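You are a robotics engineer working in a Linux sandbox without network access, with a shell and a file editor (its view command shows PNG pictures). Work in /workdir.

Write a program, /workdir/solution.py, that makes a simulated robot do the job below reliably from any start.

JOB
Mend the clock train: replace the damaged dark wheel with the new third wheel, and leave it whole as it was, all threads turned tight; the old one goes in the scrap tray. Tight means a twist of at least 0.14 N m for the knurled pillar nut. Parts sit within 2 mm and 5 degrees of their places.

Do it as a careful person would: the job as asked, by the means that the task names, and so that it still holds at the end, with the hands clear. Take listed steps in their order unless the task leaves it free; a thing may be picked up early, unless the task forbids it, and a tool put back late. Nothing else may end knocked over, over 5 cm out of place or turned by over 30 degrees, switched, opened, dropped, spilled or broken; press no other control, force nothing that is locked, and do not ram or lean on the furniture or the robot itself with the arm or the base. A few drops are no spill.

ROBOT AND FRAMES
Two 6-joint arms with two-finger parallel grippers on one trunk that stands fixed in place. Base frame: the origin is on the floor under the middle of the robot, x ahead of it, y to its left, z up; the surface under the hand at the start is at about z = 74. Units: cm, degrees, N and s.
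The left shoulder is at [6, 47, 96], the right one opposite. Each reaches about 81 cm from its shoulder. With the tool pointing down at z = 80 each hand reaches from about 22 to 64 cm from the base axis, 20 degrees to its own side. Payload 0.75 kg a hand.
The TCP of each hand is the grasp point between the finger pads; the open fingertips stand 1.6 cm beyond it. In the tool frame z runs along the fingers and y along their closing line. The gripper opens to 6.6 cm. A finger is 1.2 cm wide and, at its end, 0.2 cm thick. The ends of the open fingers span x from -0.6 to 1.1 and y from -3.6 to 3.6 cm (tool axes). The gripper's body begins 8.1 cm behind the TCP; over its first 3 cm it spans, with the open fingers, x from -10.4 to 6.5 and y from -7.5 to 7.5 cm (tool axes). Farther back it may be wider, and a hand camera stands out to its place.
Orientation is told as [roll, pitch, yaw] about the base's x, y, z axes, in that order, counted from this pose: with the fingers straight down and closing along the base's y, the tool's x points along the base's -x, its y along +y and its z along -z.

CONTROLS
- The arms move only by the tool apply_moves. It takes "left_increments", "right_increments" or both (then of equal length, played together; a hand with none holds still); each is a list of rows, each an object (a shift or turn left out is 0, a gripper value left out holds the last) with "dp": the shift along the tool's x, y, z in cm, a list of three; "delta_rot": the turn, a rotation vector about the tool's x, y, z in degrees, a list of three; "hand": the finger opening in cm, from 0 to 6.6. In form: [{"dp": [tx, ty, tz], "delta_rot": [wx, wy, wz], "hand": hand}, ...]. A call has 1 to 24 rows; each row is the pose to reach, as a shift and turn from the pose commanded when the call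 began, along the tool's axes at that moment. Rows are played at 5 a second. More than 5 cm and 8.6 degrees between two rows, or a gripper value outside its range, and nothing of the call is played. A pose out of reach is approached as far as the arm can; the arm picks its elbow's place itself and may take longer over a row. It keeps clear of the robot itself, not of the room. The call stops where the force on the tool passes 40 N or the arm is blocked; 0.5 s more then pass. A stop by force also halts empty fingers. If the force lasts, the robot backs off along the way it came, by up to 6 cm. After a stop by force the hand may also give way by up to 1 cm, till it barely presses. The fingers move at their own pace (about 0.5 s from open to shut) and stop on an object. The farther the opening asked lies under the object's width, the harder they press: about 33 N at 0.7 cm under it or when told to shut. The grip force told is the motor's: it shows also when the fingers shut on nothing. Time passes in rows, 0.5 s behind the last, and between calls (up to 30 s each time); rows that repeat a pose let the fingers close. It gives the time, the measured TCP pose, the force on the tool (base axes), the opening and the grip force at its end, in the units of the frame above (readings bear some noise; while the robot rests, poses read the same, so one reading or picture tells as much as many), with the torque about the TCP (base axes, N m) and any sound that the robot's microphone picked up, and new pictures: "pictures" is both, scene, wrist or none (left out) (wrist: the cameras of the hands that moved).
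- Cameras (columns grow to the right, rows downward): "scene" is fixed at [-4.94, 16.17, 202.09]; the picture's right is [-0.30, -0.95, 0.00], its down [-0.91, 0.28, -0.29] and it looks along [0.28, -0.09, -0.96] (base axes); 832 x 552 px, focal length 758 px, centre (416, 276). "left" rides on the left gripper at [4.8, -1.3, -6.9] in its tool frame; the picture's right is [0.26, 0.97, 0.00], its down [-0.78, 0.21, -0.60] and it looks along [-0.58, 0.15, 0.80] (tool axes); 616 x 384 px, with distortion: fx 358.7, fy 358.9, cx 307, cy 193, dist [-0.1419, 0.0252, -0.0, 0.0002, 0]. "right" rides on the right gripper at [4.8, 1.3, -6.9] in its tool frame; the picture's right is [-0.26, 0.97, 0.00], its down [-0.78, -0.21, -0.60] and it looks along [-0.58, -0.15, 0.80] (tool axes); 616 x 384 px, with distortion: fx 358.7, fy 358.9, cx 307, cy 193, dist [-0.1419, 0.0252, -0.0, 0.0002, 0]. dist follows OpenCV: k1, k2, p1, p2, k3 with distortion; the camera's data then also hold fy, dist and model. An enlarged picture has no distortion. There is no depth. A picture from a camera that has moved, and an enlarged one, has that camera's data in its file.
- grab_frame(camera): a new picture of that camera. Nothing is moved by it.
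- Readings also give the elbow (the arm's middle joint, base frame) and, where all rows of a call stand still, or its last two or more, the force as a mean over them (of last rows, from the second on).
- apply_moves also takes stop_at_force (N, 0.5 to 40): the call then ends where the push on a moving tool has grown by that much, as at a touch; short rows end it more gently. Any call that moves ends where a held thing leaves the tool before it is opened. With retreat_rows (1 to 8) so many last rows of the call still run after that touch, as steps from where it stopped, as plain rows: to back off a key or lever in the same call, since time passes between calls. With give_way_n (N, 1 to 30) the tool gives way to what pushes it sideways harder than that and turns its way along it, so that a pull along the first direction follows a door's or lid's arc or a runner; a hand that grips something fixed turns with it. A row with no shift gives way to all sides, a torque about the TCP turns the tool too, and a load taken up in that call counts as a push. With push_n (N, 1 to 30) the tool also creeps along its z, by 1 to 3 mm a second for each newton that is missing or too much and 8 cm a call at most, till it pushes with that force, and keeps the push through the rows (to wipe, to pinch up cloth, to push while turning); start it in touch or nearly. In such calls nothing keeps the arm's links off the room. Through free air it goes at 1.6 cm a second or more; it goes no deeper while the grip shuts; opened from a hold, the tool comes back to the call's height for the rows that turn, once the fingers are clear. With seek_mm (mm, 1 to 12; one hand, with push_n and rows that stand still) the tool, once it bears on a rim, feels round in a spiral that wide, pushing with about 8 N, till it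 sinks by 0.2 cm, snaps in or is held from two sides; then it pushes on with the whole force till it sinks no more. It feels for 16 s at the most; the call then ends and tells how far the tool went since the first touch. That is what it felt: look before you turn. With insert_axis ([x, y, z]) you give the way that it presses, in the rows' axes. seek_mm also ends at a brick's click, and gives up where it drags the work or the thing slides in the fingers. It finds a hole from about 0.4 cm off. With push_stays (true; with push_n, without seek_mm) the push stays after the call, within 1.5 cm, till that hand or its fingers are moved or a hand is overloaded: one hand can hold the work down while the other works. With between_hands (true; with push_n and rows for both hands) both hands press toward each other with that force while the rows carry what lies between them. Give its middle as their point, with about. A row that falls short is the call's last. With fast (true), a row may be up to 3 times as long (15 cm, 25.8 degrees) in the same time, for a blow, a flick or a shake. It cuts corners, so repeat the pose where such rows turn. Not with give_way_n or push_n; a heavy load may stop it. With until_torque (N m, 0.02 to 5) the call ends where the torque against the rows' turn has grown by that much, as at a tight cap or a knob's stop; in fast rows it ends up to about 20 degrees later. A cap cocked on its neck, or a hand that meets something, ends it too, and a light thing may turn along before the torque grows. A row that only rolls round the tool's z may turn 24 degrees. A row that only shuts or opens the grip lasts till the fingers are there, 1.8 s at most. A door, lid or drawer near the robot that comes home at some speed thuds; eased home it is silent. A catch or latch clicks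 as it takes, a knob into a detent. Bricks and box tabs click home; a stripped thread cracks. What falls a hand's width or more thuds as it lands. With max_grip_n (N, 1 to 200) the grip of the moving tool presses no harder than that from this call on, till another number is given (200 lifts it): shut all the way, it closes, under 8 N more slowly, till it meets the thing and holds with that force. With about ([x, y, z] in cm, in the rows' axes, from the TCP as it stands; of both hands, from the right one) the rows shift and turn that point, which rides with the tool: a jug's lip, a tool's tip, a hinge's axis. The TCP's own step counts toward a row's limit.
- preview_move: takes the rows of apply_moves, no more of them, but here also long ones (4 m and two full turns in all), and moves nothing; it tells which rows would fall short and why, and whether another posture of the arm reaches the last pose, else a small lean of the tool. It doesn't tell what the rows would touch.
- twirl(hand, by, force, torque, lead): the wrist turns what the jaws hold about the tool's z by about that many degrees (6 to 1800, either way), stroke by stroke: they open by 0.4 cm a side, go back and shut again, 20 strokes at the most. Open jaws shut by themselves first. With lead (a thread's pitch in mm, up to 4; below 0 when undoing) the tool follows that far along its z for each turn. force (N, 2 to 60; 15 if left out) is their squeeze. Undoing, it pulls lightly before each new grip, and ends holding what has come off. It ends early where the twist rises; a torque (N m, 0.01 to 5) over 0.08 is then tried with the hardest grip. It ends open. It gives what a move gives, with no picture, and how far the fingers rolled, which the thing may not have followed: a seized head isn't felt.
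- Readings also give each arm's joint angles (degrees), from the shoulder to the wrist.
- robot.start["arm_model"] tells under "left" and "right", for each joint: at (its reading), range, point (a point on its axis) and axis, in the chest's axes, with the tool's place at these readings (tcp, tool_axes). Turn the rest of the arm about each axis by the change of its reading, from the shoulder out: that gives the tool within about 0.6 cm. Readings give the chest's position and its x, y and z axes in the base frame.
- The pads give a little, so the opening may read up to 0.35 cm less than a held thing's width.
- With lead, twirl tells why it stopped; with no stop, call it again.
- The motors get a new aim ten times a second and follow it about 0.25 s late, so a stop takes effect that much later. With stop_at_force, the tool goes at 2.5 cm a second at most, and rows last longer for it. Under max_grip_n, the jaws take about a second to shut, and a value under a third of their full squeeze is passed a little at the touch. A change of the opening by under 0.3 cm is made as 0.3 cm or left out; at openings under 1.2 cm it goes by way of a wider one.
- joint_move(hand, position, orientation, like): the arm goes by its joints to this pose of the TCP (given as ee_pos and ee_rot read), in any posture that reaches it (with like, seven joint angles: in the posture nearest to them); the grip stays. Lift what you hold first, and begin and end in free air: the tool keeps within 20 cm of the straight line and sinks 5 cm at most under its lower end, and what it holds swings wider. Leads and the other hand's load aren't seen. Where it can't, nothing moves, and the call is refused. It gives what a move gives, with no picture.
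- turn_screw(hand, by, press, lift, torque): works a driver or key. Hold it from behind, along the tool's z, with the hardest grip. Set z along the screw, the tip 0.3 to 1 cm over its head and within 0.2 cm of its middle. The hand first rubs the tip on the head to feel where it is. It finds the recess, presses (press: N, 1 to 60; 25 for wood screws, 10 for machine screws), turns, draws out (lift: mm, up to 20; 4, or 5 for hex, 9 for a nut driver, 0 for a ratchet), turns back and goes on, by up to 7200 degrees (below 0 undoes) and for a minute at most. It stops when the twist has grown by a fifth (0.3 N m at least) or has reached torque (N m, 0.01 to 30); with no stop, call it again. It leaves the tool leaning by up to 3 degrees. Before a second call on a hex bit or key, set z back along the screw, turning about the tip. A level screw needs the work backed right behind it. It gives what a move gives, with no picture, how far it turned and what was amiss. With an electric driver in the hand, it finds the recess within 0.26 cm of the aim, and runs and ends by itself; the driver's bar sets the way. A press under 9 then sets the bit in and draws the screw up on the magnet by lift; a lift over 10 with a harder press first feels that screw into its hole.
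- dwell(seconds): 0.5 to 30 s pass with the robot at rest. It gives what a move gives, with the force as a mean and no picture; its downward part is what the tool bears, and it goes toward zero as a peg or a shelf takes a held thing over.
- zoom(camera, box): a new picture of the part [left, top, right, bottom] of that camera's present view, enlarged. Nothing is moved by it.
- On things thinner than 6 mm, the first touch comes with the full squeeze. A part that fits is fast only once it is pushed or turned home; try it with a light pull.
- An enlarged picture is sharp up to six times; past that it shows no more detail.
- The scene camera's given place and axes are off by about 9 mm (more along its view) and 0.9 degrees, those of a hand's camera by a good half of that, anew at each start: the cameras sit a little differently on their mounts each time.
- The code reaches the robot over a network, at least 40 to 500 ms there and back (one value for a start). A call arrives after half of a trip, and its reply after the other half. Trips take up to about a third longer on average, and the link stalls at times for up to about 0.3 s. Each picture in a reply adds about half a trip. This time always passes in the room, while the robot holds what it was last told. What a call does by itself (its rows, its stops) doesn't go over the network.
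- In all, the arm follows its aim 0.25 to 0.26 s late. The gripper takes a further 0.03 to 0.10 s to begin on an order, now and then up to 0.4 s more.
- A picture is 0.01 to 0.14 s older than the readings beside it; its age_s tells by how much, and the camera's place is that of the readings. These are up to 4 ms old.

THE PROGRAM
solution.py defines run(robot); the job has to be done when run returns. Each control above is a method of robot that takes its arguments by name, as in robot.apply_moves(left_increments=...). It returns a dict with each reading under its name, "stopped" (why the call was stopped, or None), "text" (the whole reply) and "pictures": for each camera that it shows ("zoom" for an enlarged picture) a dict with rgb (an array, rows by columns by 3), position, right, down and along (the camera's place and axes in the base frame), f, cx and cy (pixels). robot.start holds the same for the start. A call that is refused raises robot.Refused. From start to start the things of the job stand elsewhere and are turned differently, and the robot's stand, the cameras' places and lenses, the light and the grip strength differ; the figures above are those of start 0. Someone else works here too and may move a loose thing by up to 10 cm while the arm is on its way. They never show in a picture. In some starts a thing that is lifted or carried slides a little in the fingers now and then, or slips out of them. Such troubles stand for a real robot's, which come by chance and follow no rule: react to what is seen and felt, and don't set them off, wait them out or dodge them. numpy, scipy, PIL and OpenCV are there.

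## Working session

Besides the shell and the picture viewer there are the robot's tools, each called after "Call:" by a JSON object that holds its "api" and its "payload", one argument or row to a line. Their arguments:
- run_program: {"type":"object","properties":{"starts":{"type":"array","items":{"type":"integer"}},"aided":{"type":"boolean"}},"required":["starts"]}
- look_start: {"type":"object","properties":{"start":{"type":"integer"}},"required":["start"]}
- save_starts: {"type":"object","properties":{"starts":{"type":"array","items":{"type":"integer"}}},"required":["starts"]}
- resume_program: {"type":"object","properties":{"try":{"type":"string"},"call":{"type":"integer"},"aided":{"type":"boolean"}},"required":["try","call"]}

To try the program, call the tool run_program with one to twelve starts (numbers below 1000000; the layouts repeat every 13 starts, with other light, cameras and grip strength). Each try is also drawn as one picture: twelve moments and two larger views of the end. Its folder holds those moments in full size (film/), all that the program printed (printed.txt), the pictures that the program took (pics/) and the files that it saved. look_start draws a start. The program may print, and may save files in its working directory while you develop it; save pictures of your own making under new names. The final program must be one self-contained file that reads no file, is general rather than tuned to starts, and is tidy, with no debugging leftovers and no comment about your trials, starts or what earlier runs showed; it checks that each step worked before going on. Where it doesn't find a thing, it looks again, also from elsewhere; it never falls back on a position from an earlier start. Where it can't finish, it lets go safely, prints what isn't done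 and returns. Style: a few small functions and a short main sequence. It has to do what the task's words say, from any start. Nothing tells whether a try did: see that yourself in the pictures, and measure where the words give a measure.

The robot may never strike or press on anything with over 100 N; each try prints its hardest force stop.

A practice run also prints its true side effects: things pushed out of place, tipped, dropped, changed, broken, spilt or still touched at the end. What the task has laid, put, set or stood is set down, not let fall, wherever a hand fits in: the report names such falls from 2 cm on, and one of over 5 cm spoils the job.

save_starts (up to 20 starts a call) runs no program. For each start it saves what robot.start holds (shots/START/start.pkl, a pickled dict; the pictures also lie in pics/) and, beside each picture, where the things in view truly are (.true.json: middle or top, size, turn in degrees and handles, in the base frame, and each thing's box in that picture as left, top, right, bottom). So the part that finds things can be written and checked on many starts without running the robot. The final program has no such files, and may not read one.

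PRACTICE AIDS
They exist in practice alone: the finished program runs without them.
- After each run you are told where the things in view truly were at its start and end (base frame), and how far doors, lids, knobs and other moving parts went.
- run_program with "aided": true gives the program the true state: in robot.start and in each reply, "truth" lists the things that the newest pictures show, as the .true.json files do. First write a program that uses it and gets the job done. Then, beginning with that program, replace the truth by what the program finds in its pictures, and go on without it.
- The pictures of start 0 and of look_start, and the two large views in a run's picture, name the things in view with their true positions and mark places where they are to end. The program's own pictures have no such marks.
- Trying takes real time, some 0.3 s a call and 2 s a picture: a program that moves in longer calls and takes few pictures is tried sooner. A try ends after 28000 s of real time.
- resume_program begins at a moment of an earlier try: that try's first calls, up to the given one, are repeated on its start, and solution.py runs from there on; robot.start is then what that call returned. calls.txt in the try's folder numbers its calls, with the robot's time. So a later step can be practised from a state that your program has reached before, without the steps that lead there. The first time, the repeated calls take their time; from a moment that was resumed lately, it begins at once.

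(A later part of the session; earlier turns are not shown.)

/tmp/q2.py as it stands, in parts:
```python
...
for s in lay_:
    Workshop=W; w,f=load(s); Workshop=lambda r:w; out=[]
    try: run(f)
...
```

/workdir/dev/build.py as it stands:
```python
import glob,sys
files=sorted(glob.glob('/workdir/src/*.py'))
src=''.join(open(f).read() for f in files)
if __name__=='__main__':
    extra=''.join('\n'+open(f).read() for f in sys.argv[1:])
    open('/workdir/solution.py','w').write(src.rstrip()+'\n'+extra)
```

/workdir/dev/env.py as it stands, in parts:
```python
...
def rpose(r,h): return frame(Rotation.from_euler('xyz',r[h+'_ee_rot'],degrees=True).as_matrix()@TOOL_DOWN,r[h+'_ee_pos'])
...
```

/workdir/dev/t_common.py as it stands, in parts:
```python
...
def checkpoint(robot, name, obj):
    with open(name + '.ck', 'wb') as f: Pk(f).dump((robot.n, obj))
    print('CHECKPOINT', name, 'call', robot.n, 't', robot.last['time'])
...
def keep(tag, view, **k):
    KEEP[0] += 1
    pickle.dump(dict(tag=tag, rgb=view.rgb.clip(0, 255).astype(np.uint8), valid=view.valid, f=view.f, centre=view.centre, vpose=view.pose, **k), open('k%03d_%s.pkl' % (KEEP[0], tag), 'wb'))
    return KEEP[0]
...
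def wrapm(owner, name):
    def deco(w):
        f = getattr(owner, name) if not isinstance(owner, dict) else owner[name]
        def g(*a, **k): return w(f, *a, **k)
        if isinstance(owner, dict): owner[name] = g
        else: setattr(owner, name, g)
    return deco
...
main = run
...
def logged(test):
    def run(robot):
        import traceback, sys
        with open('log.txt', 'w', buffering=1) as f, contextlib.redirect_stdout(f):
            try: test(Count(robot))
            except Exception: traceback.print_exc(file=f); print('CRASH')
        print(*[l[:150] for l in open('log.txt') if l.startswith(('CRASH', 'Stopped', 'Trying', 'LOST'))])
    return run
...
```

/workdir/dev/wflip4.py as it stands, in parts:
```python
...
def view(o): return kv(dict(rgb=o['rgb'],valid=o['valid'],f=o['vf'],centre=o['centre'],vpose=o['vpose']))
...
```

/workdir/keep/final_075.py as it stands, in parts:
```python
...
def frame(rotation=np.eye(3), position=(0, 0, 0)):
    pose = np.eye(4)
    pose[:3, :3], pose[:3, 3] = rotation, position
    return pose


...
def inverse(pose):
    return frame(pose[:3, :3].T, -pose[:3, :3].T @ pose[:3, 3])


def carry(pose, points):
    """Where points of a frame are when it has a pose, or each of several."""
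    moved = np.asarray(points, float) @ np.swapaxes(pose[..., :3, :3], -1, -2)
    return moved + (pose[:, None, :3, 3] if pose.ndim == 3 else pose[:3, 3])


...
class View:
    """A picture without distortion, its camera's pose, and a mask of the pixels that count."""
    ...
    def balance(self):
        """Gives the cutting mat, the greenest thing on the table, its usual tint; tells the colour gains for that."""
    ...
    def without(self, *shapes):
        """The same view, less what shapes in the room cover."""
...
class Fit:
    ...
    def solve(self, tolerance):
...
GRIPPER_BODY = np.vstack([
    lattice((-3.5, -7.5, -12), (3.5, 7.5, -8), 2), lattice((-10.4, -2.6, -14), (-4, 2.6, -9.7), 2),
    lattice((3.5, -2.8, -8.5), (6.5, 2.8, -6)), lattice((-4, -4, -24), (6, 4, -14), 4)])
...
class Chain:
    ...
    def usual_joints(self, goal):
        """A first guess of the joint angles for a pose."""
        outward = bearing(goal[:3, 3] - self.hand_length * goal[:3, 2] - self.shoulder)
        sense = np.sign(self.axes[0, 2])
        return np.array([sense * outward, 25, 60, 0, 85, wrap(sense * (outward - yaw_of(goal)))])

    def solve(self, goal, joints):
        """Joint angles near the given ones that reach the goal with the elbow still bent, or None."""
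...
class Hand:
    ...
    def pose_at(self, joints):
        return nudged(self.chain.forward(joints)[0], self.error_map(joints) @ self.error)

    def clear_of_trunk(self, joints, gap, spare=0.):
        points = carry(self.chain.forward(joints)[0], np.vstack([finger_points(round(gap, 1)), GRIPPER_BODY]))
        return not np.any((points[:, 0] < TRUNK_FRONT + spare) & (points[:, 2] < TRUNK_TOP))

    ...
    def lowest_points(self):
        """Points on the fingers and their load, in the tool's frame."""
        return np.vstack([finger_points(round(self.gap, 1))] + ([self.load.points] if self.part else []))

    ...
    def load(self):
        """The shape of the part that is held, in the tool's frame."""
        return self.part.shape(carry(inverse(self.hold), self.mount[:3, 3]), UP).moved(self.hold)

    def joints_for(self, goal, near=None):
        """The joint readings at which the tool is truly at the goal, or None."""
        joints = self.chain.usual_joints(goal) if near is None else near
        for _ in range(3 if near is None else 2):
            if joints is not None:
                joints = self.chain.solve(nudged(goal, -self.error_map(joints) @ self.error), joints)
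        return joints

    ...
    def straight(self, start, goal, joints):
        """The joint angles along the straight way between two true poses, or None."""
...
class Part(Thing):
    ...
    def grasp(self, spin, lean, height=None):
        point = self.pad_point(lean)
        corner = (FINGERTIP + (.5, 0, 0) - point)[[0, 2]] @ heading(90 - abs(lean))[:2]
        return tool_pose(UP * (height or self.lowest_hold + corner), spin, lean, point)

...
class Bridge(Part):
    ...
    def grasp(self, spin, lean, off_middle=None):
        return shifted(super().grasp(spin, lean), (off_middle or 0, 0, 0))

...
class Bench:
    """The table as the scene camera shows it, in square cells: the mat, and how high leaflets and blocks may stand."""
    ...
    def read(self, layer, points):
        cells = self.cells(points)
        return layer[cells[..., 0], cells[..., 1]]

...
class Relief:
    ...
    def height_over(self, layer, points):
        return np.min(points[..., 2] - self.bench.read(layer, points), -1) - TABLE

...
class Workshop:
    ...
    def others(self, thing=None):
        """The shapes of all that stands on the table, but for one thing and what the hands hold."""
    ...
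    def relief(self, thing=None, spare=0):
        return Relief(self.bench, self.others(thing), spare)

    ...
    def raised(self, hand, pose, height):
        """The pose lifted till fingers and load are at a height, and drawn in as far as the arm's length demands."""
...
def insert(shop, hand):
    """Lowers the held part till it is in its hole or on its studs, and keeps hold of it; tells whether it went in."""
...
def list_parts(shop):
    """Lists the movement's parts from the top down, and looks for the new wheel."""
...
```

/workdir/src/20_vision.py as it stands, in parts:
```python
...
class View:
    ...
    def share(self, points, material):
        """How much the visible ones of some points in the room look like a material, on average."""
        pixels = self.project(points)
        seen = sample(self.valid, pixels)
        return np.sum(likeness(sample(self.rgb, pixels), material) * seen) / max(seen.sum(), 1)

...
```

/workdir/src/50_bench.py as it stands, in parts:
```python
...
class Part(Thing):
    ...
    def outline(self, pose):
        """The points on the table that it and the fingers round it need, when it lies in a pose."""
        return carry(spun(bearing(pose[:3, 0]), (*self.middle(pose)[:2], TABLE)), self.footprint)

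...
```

```bash
cd /workdir && ls runs/075_start255/pics | grep scene.png | head -4; python3 - <<'E'
s=open('/tmp/q2.py').read()
s=s.replace("    Workshop=W; w,f=load(s); Workshop=lambda r:w; out=[]","""    Workshop=W; w,f=load(s%13); Workshop=lambda r:w; out=[]
    fs=sorted(glob.glob(f'/workdir/runs/075_start{s}/pics/*_scene.png'))[2]; d=json.load(open(fs[:-3]+'json')); d['rgb']=cv2.imread(fs)[...,::-1]
    v=View(d,np.ones(3)); v=View(d,v.balance()); w.bench=Bench(v.without(*w.others()),w.movement.pose)
    out.append('[home h %.1f]'%w.bench.read(w.relief().rough,[h for h in w.hands if h.side=='right'][0].home[:3,3]))""")
open('/tmp/q3.py','w').write(s)
E
(python3 /tmp/q3.py keep/final_075.py 255 256 > /tmp/a.txt 2>&1 & python3 /tmp/q3.py keep/final_069.py 255 256 > /tmp/b.txt 2>&1; wait); cat /tmp/a.txt /tmp/b.txt
```

```text
000_scene.png
003_scene.png
004_scene.png
006_scene.png
nal_075.py 255 [home h 26.5] [esc r 3.1@22 3.6@22 4.2@22 noIK] [dam r 2.0@21 2.7@22 3.0@22 3.2@22]
nal_075.py 256 [home h 3.0] [esc r 4.1@15 6.9@12 noIK noIK] [dam r 5.2@11 8.0@12 10.9@12 13.7@12]
nal_069.py 255 [home h 26.5] [esc r 3.1@22 3.6@22 4.2@22 noIK] [dam r 2.0@21 2.7@22 3.0@22 3.2@22]
nal_069.py 256 [home h 3.0] [esc r 4.1@15 6.9@12 noIK noIK] [dam r 5.2@11 8.0@12 10.9@12 13.7@12]
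```

```bash
cd /workdir && python3 - <<'E'
for s in (255,256):
    L=[l.split() for l in open(f'runs/075_start{s}/calls.txt') if l[0].isdigit()]
    k=''.join({'apply_moves':'a','grab_frame':'G','zoom':'z','joint_move':'J'}.get(l[3],'?') for l in L)
    i=k.find('zzzz'); print(s,i,k[i-40:i+12]); print(' '.join(l[0]+':'+l[1]+l[3][0] for l in L[i-24:i+1]))
E
cat > /tmp/q4.py <<'E'
import sys; ver=sys.argv[1]; sys.argv=['x']
sys.path.insert(0,'/workdir/dev'); import build
build.src=open(ver).read()
exec(open('/workdir/dev/fake.py').read().split('for s in [int(a)')[0])
def campose(d): return frame(Rotation.from_matrix(np.array([d['right'],d['down'],d['along']]).T).as_matrix(),d['position'])
st=pickle.load(open('/workdir/shots/0/start.pkl','rb')); mount=inverse(rpose(st,'right'))@campose(st['pictures']['right'])
for s,n in ((255,193),(256,400)):
  for k in (1,2,3):
    Workshop=W; w,f=load(s%13); out=[]; list_parts(w); h=[h for h in w.hands if h.side=='right'][0]
    fs=sorted(glob.glob(f'/workdir/runs/075_start{s}/pics/*_scene.png'))[k]; d=json.load(open(fs[:-3]+'json')); d['rgb']=cv2.imread(fs)[...,::-1]
    v=View(d,np.ones(3)); v=View(d,v.balance()); w.bench=Bench(v.without(*w.others()),w.movement.pose)
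    P=campose(json.load(open(f'/workdir/runs/075_start{s}/pics/{n}_right.json')))@inverse(mount)
    h.error*=0; h.reading=P; h.joints=h.chain.solve(P,h.chain.usual_joints(P)); h.gap=.5
    e=w.parts[3]; h.part=e; h.hold=inverse(e.grasp(0,27)); relief=w.relief(); res=[]
    for height in (86,91,97,103):
        first,second=(w.raised(h,p,height) for p in (h.pose,h.home))
        up,top=h.straight(h.pose,first,h.joints),h.joints_for(second)
        down=None if top is None else h.straight(second,h.home,top)
        if not(up and down): res.append('noIK'); continue
        pts=np.vstack([h.lowest_points(),GRIPPER_BODY]); Q=np.linspace(up[-1],top,25)[1:-1]
        c=[relief.height_over(relief.rough,carry(h.pose_at(q),pts)) for q in Q]; t=[h.clear_of_trunk(q,h.gap) for q in Q]
        res.append('%.1f@%d%s'%(min(c),np.argmin(c),'' if all(t) else 'T'))
    print(ver[-6:],s,fs[-13:],h.joints,res,'home h %.1f'%w.bench.read(relief.rough,h.home[:3,3]))
E
python3 /tmp/q4.py keep/final_075.py; python3 /tmp/q4.py keep/final_069.py
```

```text
255 175 GaaaaaaaGaGzaGaGaaaaaaGaGaaGaaaaaaaaaGaGzzzzGzGzaGaa
152:327.4a 153:328.9a 154:330.1a 155:331.8a 156:333.9a 157:338.0a 158:338.1g 159:340.1a 160:340.3g 161:343.2a 162:345.7a 163:345.9g 164:347.7a 165:348.9a 166:350.0a 167:351.3a 168:352.5a 169:353.4a 170:354.9a 171:356.6a 172:358.2a 173:358.4g 174:363.8a 175:363.9g 176:364.2z
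256 375 aaaGaaaaaaaaGaaaaaaaaaaGaaGaaaaaaaaaGaaGzzzzGzGzaaGa
352:635.3a 353:636.5a 354:637.8a 355:639.2a 356:641.3a 357:647.1a 358:650.4a 359:650.7g 360:653.1a 361:655.2a 362:655.5g 363:657.4a 364:658.9a 365:660.3a 366:661.7a 367:663.0a 368:664.0a 369:665.7a 370:667.5a 371:669.2a 372:669.5g 373:676.0a 374:680.1a 375:680.4g 376:680.7z
075.py 255 003_scene.png [ 50.61  56.64  56.3   12.53 103.75  13.  ] ['3.1@22', '3.3@22', '3.9@22', 'noIK'] home h 26.5
075.py 255 004_scene.png [ 50.61  56.64  56.3   12.53 103.75  13.  ] ['3.1@22', '3.3@22', '3.9@22', 'noIK'] home h 26.5
075.py 255 006_scene.png [ 50.61  56.64  56.3   12.53 103.75  13.  ] ['3.1@22', '3.3@22', '3.9@22', 'noIK'] home h 26.5
075.py 256 003_scene.png [  56.43   31.13  112.71 -112.4    22.25  -49.31] ['-7.5@8', '-6.1@9', '-3.7@11', '-1.3@14'] home h 3.0
075.py 256 004_scene.png [  56.43   31.13  112.71 -112.4    22.25  -49.31] ['-7.5@8', '-6.1@9', '-3.7@11', '-1.3@14'] home h 3.0
075.py 256 006_scene.png [  56.43   31.13  112.71 -112.4    22.25  -49.31] ['-7.5@8', '-6.1@9', '-3.7@11', '-1.3@14'] home h 3.0
069.py 255 003_scene.png [ 50.61  56.64  56.3   12.53 103.75  13.  ] ['3.1@22', '3.3@22', '3.9@22', 'noIK'] home h 26.5
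069.py 255 004_scene.png [ 50.61  56.64  56.3   12.53 103.75  13.  ] ['3.1@22', '3.3@22', '3.9@22', 'noIK'] home h 26.5
069.py 255 006_scene.png [ 50.61  56.64  56.3   12.53 103.75  13.  ] ['3.1@22', '3.3@22', '3.9@22', 'noIK'] home h 26.5
069.py 256 003_scene.png [  56.43   31.13  112.71 -112.4    22.25  -49.31] ['-7.5@8', '-6.1@9', '-3.7@11', '-1.3@14'] home h 3.0
069.py 256 004_scene.png [  56.43   31.13  112.71 -112.4    22.25  -49.31] ['-7.5@8', '-6.1@9', '-3.7@11', '-1.3@14'] home h 3.0
069.py 256 006_scene.png [  56.43   31.13  112.71 -112.4    22.25  -49.31] ['-7.5@8', '-6.1@9', '-3.7@11', '-1.3@14'] home h 3.0
```

```bash
cd /workdir; cat > dev/t27.py <<'E'

class Enough(BaseException): pass
def ways(w, h, goal):
    relief = w.relief(); res = []
    for height in (86, 91, 97, 103):
        first, second = (w.raised(h, p, height) for p in (h.pose, goal))
        up, top = h.straight(h.pose, first, h.joints), h.joints_for(second)
        down = None if top is None else h.straight(second, goal, top)
        if not (up and down): res.append('noIK %s %s' % (bool(up), bool(down))); continue
        pts = np.vstack([h.lowest_points(), GRIPPER_BODY]); Q = np.linspace(up[-1], top, 25)[1:-1]
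        c = [relief.height_over(relief.rough, carry(h.pose_at(q), pts)) for q in Q]; t = [h.clear_of_trunk(q, h.gap) for q in Q]
        res.append('%.1f@%d%s' % (min(c), np.argmin(c), '' if all(t) else 'T'))
    return res
@wrapm(globals(), 'place_is_free')
def _(f, w, view, part, pose):
    r = f(w, view, part, pose); h = w.busy
    print('FREE', part.name, r, 'share %.2f' % view.share(part.outline(pose), 'mat'), h.joints, ways(w, h, h.home), 'home h %.1f' % w.bench.read(w.relief().rough, h.home[:3, 3]))
    if isinstance(part, Wheel):
        keep('free', view, outline=part.outline(pose)); checkpoint(w.robot, 'over', w); raise Enough
    return r
def test(robot):
    with contextlib.suppress(Enough): main(robot)
run = logged(test)
E
python3 dev/build.py dev/t_common.py dev/t27.py
```

```text
(no output)
```

Call:
{"api": "run_program", "payload": {
  "starts": [255,256],
  "aided": true
}}

```text
start 255: the program ran to its end; ended at 347 s after 163 calls; force stops 0; side effects: ct escape is still touched; picture: runs/076_start255/film.png
truly, at the start (base frame, cm): spring barrel middle [50.7, -10.8, 78.9], turned -135.0 degrees; centre wheel middle [48.1, -13.5, 78.9], turned -135.0 degrees; third wheel middle [32.9, -16.9, 75.7], turned -64.0 degrees; escape wheel middle [43.8, -17.7, 78.9], turned -135.0 degrees; train bridge middle [47.7, -13.8, 81.8], turned -135.0 degrees; knurled pillar nut middle [53.9, -7.6, 82.7], turned -135.0 degrees; knurled pillar nut middle [41.6, -19.9, 82.7], turned -135.0 degrees; damaged dark wheel middle [45.8, -15.7, 78.9], turned -135.0 degrees; scrap top [31.1, -26.2, 74.4], turned -135.0 degrees; leaflet middle [59.1, -30.3, 87.3], turned -133.0 degrees; scrap tray middle [31.1, -26.2, 75.2], turned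 -135.0 degrees; wheel block middle [59.4, 1.4, 75.0], turned -135.0 degrees
truly, at the end (base frame, cm): spring barrel middle [50.7, -10.8, 78.9], turned -135.0 degrees; centre wheel middle [48.1, -13.5, 78.9], turned -135.0 degrees; third wheel middle [32.9, -16.9, 75.7], turned -64.0 degrees; escape wheel middle [28.3, -12.0, 79.4], turned -149.0 degrees; train bridge middle [38.9, -4.6, 74.2], turned -105.0 degrees; knurled pillar nut middle [48.1, 4.7, 74.7], turned -134.0 degrees; knurled pillar nut middle [34.5, -9.2, 74.7], turned -86.0 degrees; damaged dark wheel middle [45.8, -15.7, 78.9], turned -135.0 degrees; scrap top [31.1, -26.2, 74.4], turned -135.0 degrees; scrap tray middle [31.1, -26.2, 75.2], turned -135.0 degrees; wheel block middle [59.4, 1.4, 75.0], turned -135.0 degrees; leaflet middle [59.1, -30.3, 87.3], turned -133.0 degrees; sweep hand middle [66.5, 23.3, 76.1], turned -135.0 degrees; long clock hand middle [70.6, 27.0, 76.0], turned -135.0 degrees

start 256: the program ran to its end; ended at 364 s after 157 calls; force stops 0; side effects: ct escape is still touched; picture: runs/076_start256/film.png
truly, at the start (base frame, cm): spring barrel middle [50.7, -10.8, 78.9], turned -135.0 degrees; centre wheel middle [48.1, -13.5, 78.9], turned -135.0 degrees; third wheel middle [38.3, -9.0, 75.7], turned -97.0 degrees; escape wheel middle [43.8, -17.7, 78.9], turned -135.0 degrees; train bridge middle [47.7, -13.8, 81.8], turned -135.0 degrees; knurled pillar nut middle [53.9, -7.6, 82.7], turned -135.0 degrees; knurled pillar nut middle [41.6, -19.9, 82.7], turned -135.0 degrees; damaged dark wheel middle [45.8, -15.7, 78.9], turned -135.0 degrees; scrap top [36.3, -27.9, 74.4], turned 133.0 degrees; scrap tray middle [36.3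, -27.9, 75.2], turned 133.0 degrees; wheel block middle [59.4, 1.4, 75.0], turned -135.0 degrees; sweep hand middle [66.5, 23.3, 76.1], turned -135.0 degrees
truly, at the end (base frame, cm): spring barrel middle [50.7, -10.8, 78.9], turned -135.0 degrees; centre wheel middle [48.1, -13.5, 78.9], turned -135.0 degrees; third wheel middle [38.3, -9.0, 75.7], turned -97.0 degrees; escape wheel middle [45.5, -2.7, 79.0], turned 56.0 degrees; train bridge middle [30.1, -8.9, 74.2], turned -135.0 degrees; knurled pillar nut middle [46.7, 3.3, 74.7], turned -136.0 degrees; knurled pillar nut middle [28.7, -17.7, 74.7], turned -48.0 degrees; damaged dark wheel middle [45.8, -15.7, 78.9], turned -135.0 degrees; scrap top [36.3, -27.9, 74.4], turned 133.0 degrees; wheel block middle [59.4, 1.4, 75.0], turned -135.0 degrees; scrap tray middle [36.3, -27.9, 75.2], turned 133.0 degrees; leaflet middle [73.2, -24.6, 87.3], turned -150.0 degrees
```

```bash
cd /workdir && cp keep/final_075.py solution.py; grep -H "FREE\|CHECKPOINT over\|CRASH" runs/076_start25*/log.txt | cut -c1-260
```

```text
runs/076_start255/log.txt:FREE first pillar nut True share 1.00 [52.34 60.12 43.64 -4.11 52.07  2.8 ] ['-1.1@14', '0.9@14', '2.7@15', '4.3@16'] home h 28.0
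runs/076_start255/log.txt:FREE second pillar nut True share 1.00 [ 53.75  36.08  88.47  -0.48  53.06 -12.49] ['0.9@17', '1.9@18', '3.1@18', '4.4@18'] home h 28.0
runs/076_start255/log.txt:FREE train bridge True share 1.00 [ 52.06  44.34  73.57   2.02  54.71 -30.5 ] ['-1.1@15', '0.4@15', '2.4@15', '4.5@15'] home h 28.0
runs/076_start255/log.txt:FREE escape wheel True share 0.95 [ 50.56  56.9   55.24  13.33 104.88  13.03] ['-0.7@20', '-0.4@21', '-0.1@21', 'noIK False True'] home h 28.0
runs/076_start255/log.txt:CHECKPOINT over call 163 t 347.0
runs/076_start256/log.txt:FREE first pillar nut True share 1.00 [51.34 52.53 62.68 -5.99 37.59  9.8 ] ['-0.9@15', '0.6@16', '2.4@16', '4.4@16'] home h 3.0
runs/076_start256/log.txt:FREE second pillar nut True share 1.00 [ 50.95  21.72 114.85  -0.5   44.93  -9.14] ['5.9@13', '8.1@13', '11.2@14', '13.6@15'] home h 3.0
runs/076_start256/log.txt:FREE train bridge True share 1.00 [57.18 30.92 99.82 -2.02 45.33 13.13] ['-1.1@16', '0.4@16', '2.1@16', '3.9@16'] home h 3.0
runs/076_start256/log.txt:FREE escape wheel True share 1.00 [ 54.65  36.62  98.68 -76.87  19.04 -85.83] ['-8.5@11', '-6.2@12', '-3.6@13', '-1.0@14'] home h 3.0
runs/076_start256/log.txt:CHECKPOINT over call 157 t 363.2
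```

```bash
cd /workdir && cmp solution.py keep/final_075.py && echo same && wc -l solution.py && ls src dev keep && cat src/60_workshop.py
```

```text
same
2248 solution.py
dev:
an1.py
an2.py
ba1.pkl
ba1.py
base0.py
bset.py
btest.py
btest2.py
build.py
cams5.pkl
count.txt
drop.py
env.py
f13.sh
fake.py
fing1.py
fing2.py
fing3.py
kin0.py
kin1.py
lag.py
mock.py
mont.py
mov1.py
ntest.py
plays.py
plot.py
reach.py
rect.py
rolls.py
sheet_range.py
slips.py
sub.py
sum.py
t1.py
t10.py
t11.py
t12.py
t13.py
t14.py
t15.py
t18.py
t19.py
t2.py
t20.py
t21.py
t22.py
t23.py
t24.py
t25.py
t26.py
t27.py
t3.py
t4.py
t5.py
t6.py
t7.py
t8.py
t9.py
t_common.py
wflip.py
wflip2.py
wflip226.py
wflip3.py
wflip4.py
wset.py
wtest.py
wtest2.py

keep:
final_053.py
final_063.py
final_069.py
final_074.py
final_075.py
src_053
src_056
src_061
src_069
src_074
src_075

src:
10_geom.py
20_vision.py
30_shapes.py
40_hand.py
50_bench.py
60_workshop.py
70_plan.py
80_steps.py
90_main.py


# ---------------------------------------------------------------- finding things and moving about

class Workshop:
    """Both hands, the things on the table, and the ways to look and to move. One hand works at a time."""
    SEARCH_PLACES = [(x, y) for x in (32, 54) for y in (-24, 0, 24)]
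    STRAY_PLACES = [(x, y) for x in (25, 42, 59) for y in (-32, -16, 0, 16, 32)]

    def __init__(self, robot):
        self.robot, self.busy, self.parts = robot, None, []
        self.eye, self.camera_fix, self.gains = robot.start['pictures']['scene']['position'], np.eye(4), np.ones(3)
        self.hands = [Hand(robot, side) for side in ('right', 'left')]
        self.movement, self.tray = Movement(), Tray()

    def survey(self):
        """Finds the movement, the tray and the free mat, and lets each hand learn where it truly is."""
        for hand in self.hands:
            hand.jump(hand.joints_for(hand.home))
        view = self.overview()
        self.gains = view.balance()
        self.bench = Bench(view, spun(90, (*np.mean(self.SEARCH_PLACES, 0), TABLE)))
        seen = self.search(self.movement)
        self.movement.pose = spun(bearing(seen[:3, 0]), (*seen[:2, 3], TABLE))
        self.camera_fix = self.movement.pose @ inverse(seen)
        self.tray.pose = self.search(self.tray)
        view = self.overview()
        self.bench, self.first_picture = Bench(view.without(*self.others()), self.movement.pose), view.rgb
        self.hands = [hand for hand in self.hands[::-1] if self.calibrate(hand)]
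        if not self.hands:
            raise Failed('no hand camera shows the movement')

    def viewpoints(self, hand, target):
        """The poses from which a hand's camera sees a point from afar."""
        point = hand.mount[:3, 3] + 28 * hand.mount[:3, :3] @ unit([0, -.1, 1])
        poses = [tool_pose(target, bearing(target - hand.chain.shoulder) + yaw, lean, point)
                 for lean in (-8, 4, 16) for yaw in (-15, 15, -40, 40)]
        relief = self.relief()
        return [pose for pose in poses if relief.allows(hand, pose, FULL_GAP, 5, 25)]

    def calibrate(self, hand):
        """Looks at the movement, if need be from several places; tells whether it was made out."""
        for pose in self.viewpoints(hand, carry(self.movement.pose, UP * 4))[:4]:
            self.travel(hand, pose)
            view = hand.picture()
            hand.gains = hand.gains * view.balance()
            if hand.find_mount(view) and hand.sight(view, self.movement.bulk):
                self.check_direction(view)
                return True
        return False

    def check_direction(self, view):
        """Turns the movement's frame round if the bridge's jewels lie the other way."""
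        rings = np.vstack([circle(.3, NUT_SEAT, x) for x in ARBORS.values()])
        self.movement.pose = max((self.movement.pose @ spun(half) for half in (0, 180)),
                                 key=lambda pose: view.share(carry(pose, rings), 'no brass'))

    def loose_parts(self):
        return [part for part in self.parts if not part.fitted and all(hand.part is not part for hand in self.hands)]

    def others(self, thing=None):
        """The shapes of all that stands on the table, but for one thing and what the hands hold."""
        self.movement.fitted = {part.key for part in self.parts if part.fitted} if self.parts else self.movement.fitted
        things = [self.movement, self.tray] + self.loose_parts()
        shapes = [each.bulk for each in things if each is not thing and each.pose is not None]
        if thing in self.parts and thing.fitted:
            shapes[0] = movement_shape(self.movement.fitted - {thing.key}).moved(self.movement.pose)
        return shapes

    def relief(self, thing=None, spare=0):
        return Relief(self.bench, self.others(thing), spare)

    def scene_view(self, reply):
        view = View(next(iter(reply['pictures'].values())), self.gains)
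        view.pose = self.camera_fix @ view.pose
        return view

    def clear_view(self):
        """Parks the hands. An arm that would then hide much of the table from the scene camera swings inward."""
        table = lattice((24, -30, TABLE), (62, 30, TABLE), 3)
        for hand in self.hands:
            inward = -UP * np.sign(hand.home[1, 3])
            poses = [swung(hand.home, hand.chain.shoulder, inward * yaw) for yaw in (0, 35, 50, 65)]
            best = np.argmin(np.array([hand.hides(pose, self.eye, table) for pose in poses]) + [0, .2, .22, .24])
            if best:
                if np.linalg.norm((hand.pose - poses[best])[:3, 3]) > 5:
                    self.park()
                    self.busy = hand
                    hand.follow([hand.joints_for(poses[best])])
                return
        self.park()

    def overview(self):
        self.clear_view()
        return self.scene_view(self.robot.grab_frame(camera='scene'))

    def close_up(self, overview, place, radius=14):
        self.clear_view()
        size = np.array(overview.valid.shape[::-1])
        half = np.minimum(size / size[1] * radius * overview.f / np.linalg.norm(place - overview.pose[:3, 3]), size / 2)
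        middle = np.clip(overview.project(place), half, size - half)
        box = np.r_[middle - half, middle + half].astype(int).tolist()
        return self.scene_view(self.robot.zoom(camera='scene', box=box))

    def hand_view(self, place):
        """A picture of a place on the table from the nearest hand that gets to see it, or None."""
        for hand in sorted(self.hands, key=lambda hand: abs(hand.home[1, 3] - place[1])):
            for pose in self.viewpoints(hand, np.r_[place[:2], TABLE]):
                self.travel(hand, pose, FULL_GAP)
                return hand.unhidden(hand.picture())
        return None

    def masked(self, view, thing):
        """A view less the things that could be taken for the given one."""
        solids = [solid for shape in self.others(thing) for solid in shape.solids if solid[0] not in ('wood', 'red')]
        return view.without(Shape(solids)) if solids else view

    def spot(self, view, thing, place, reach):
        """The pose of a thing that a view shows within reach of a place, or None."""
        spread = [1, 1, 1.2, 1, 1, 6] if thing is self.movement else [.8, .8, .6, *thing.wobble]
        view = self.masked(view, thing)
        fit = locate(view, thing.shape, thing.guesses(place), reach, spread)
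        enough = fit.support > .5 and fit.count * max(fit.support + .3, 1) > thing.least_edges
        pose = thing.borne_out(view, fit.pose) if enough else None
        if pose is None or thing is self.movement:
            return pose
        return self.grounded(thing, pose, thing.middle(pose) - view.pose[:3, 3])

    def grounded(self, thing, pose, way):
        """The pose slid along a line till the thing rests on the table, in the tray or, if it fell, on a block."""
        place = thing.middle(pose)
        in_tray = thing is not self.tray and self.tray.holds(place)
        ground = TABLE + (self.tray.floor if in_tray else thing.astray * self.bench.read(self.bench.tops, place))
        return shifted(pose, way * (ground - carry(pose, thing.feet)[:, 2].min()) / way[2])

    def outlooks(self, thing):
        """The scene camera's view, then the hands' from place to place; each with its places and a closer look.

        What was found before is sought round its last place and more widely; what has gone astray, only where the
        scene has changed.
        """
        overview = self.overview()
        last = [] if thing.pose is None else [thing.middle(thing.pose)[:2]]
        if thing.astray:
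            change = np.abs(cv2.blur(np.log((overview.rgb + 20) / (self.first_picture + 20)), (3, 3))).max(2)
            overview.valid *= cv2.dilate(np.uint8(change > .25), np.ones((19, 19), np.uint8))
        yield overview, last + self.STRAY_PLACES if last else self.SEARCH_PLACES, lambda at: self.close_up(overview, at)
        for place in last + self.SEARCH_PLACES:
            view = self.hand_view(place)
            if view:
                yield view, [place], lambda near: self.hand_view(near) or view

    def search(self, thing):
        """Looks for a thing all over the table, and gives its pose."""
        for view, places, closer in self.outlooks(thing):
            guesses, tried = [pose for place in places for poses in thing.guesses(place) for pose in poses], []
            for pose in candidates(self.masked(view, thing), thing.shape, guesses, 13 if places[1:] else 17):
                place = thing.middle(pose)
                if len(tried) <= min(len(places), 6) and all(np.linalg.norm(place - other) > 3 for other in tried):
                    tried.append(place)
                    found = self.spot(closer(place), thing, place, 3)
                    if found is not None:
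                        return found
        raise Failed(f'the {thing.name} is nowhere to be seen')

    def search_movement(self, wheel):
        """Looks from several sides for a wheel that lies among the others; gives its pose, or None."""
        views = [self.close_up(self.overview(), wheel.middle(wheel.seat))]
        for hand in self.hands:
            for pose in self.viewpoints(hand, wheel.middle(wheel.seat))[2:4]:
                self.travel(hand, pose, FULL_GAP)
                views.append(hand.unhidden(self.look(hand)))
        views = [view.without(*(part.bulk for part in self.loose_parts() if part is not wheel)) for view in views]
        pose, clarity = wheel.lodged_pose(views, carry(self.movement.pose, lattice((-13, -7.5, 1), (13, 7.5, 9), .3)))
        return pose if clarity > (.55 if wheel.standing_pose(views)[1] > .65 else .3) else None

    def review(self, things):
        """Finds things anew, in case they were moved. One that does not show keeps its last place."""
        view = self.overview()
        for thing in things:
            place = thing.middle(thing.pose)
            seen = self.spot(self.close_up(view, place), thing, place, 4)
            with contextlib.suppress(Failed):
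                thing.pose = self.search(thing) if seen is None else seen

    def look(self, hand):
        """A picture of a hand's camera; the hand's place is corrected by what it shows of the movement."""
        view = hand.picture()
        hand.sight(view, self.others()[0])
        return view

    def raised(self, hand, pose, height):
        """The pose lifted till fingers and load are at a height, and drawn in as far as the arm's length demands."""
        pose = shifted(pose, UP * max(0, height - carry(pose, hand.lowest_points()).min(0)[2]))
        for _ in range(12):
            joints = hand.joints_for(pose)
            if joints is not None and joints[2] > LEAST_BEND + 2:
                break
            pose = shifted(pose, .6 * unit((hand.chain.shoulder - pose[:3, 3]) * [1, 1, 0]))
        return pose

    def lift(self, hand, by):
        hand.line(self.raised(hand, shifted(hand.pose, UP * by), TABLE), speed=1.5)

    def travel(self, hand, goal, gap=None):
        """Takes a hand to a pose: up, over whatever lies between, and down. To a near one it may go straight."""
        if self.busy is not hand:
            self.park()
        self.busy, relief = hand, self.relief()
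        for height in [TABLE] * int(np.linalg.norm((goal - hand.pose)[:3, 3]) < 4) + [86, 91, 97, 103]:
            first, second = (self.raised(hand, pose, height) for pose in (hand.pose, goal))
            up, top = hand.straight(hand.pose, first, hand.joints), hand.joints_for(second)
            down = None if top is None else hand.straight(second, goal, top)
            if up and down and relief.passable(hand, up[-1], top):
                return hand.follow(up + [top] + down, gap=gap)
        raise Failed(f'the {hand.side} hand finds no free way')

    def come_over(self, hand, part, goal, gap=None):
        """Takes a hand over a part's seat. Leaning there, its camera sees little, so it first looks from behind."""
        back = shifted(goal, goal[:3, 2] * [-1, -1, 0] * part.look_back + UP)
        if not part.lodged and np.linalg.norm((back - goal)[:2, 3]) > 3 and self.relief().allows(hand, back, hand.gap):
            self.travel(hand, back, gap)
            self.look(hand)
        self.travel(hand, goal, gap)

    def park(self):
        """Takes the hand that is at work out of the way."""
        if self.busy:
            self.travel(self.busy, self.busy.home)
            self.busy = None
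```

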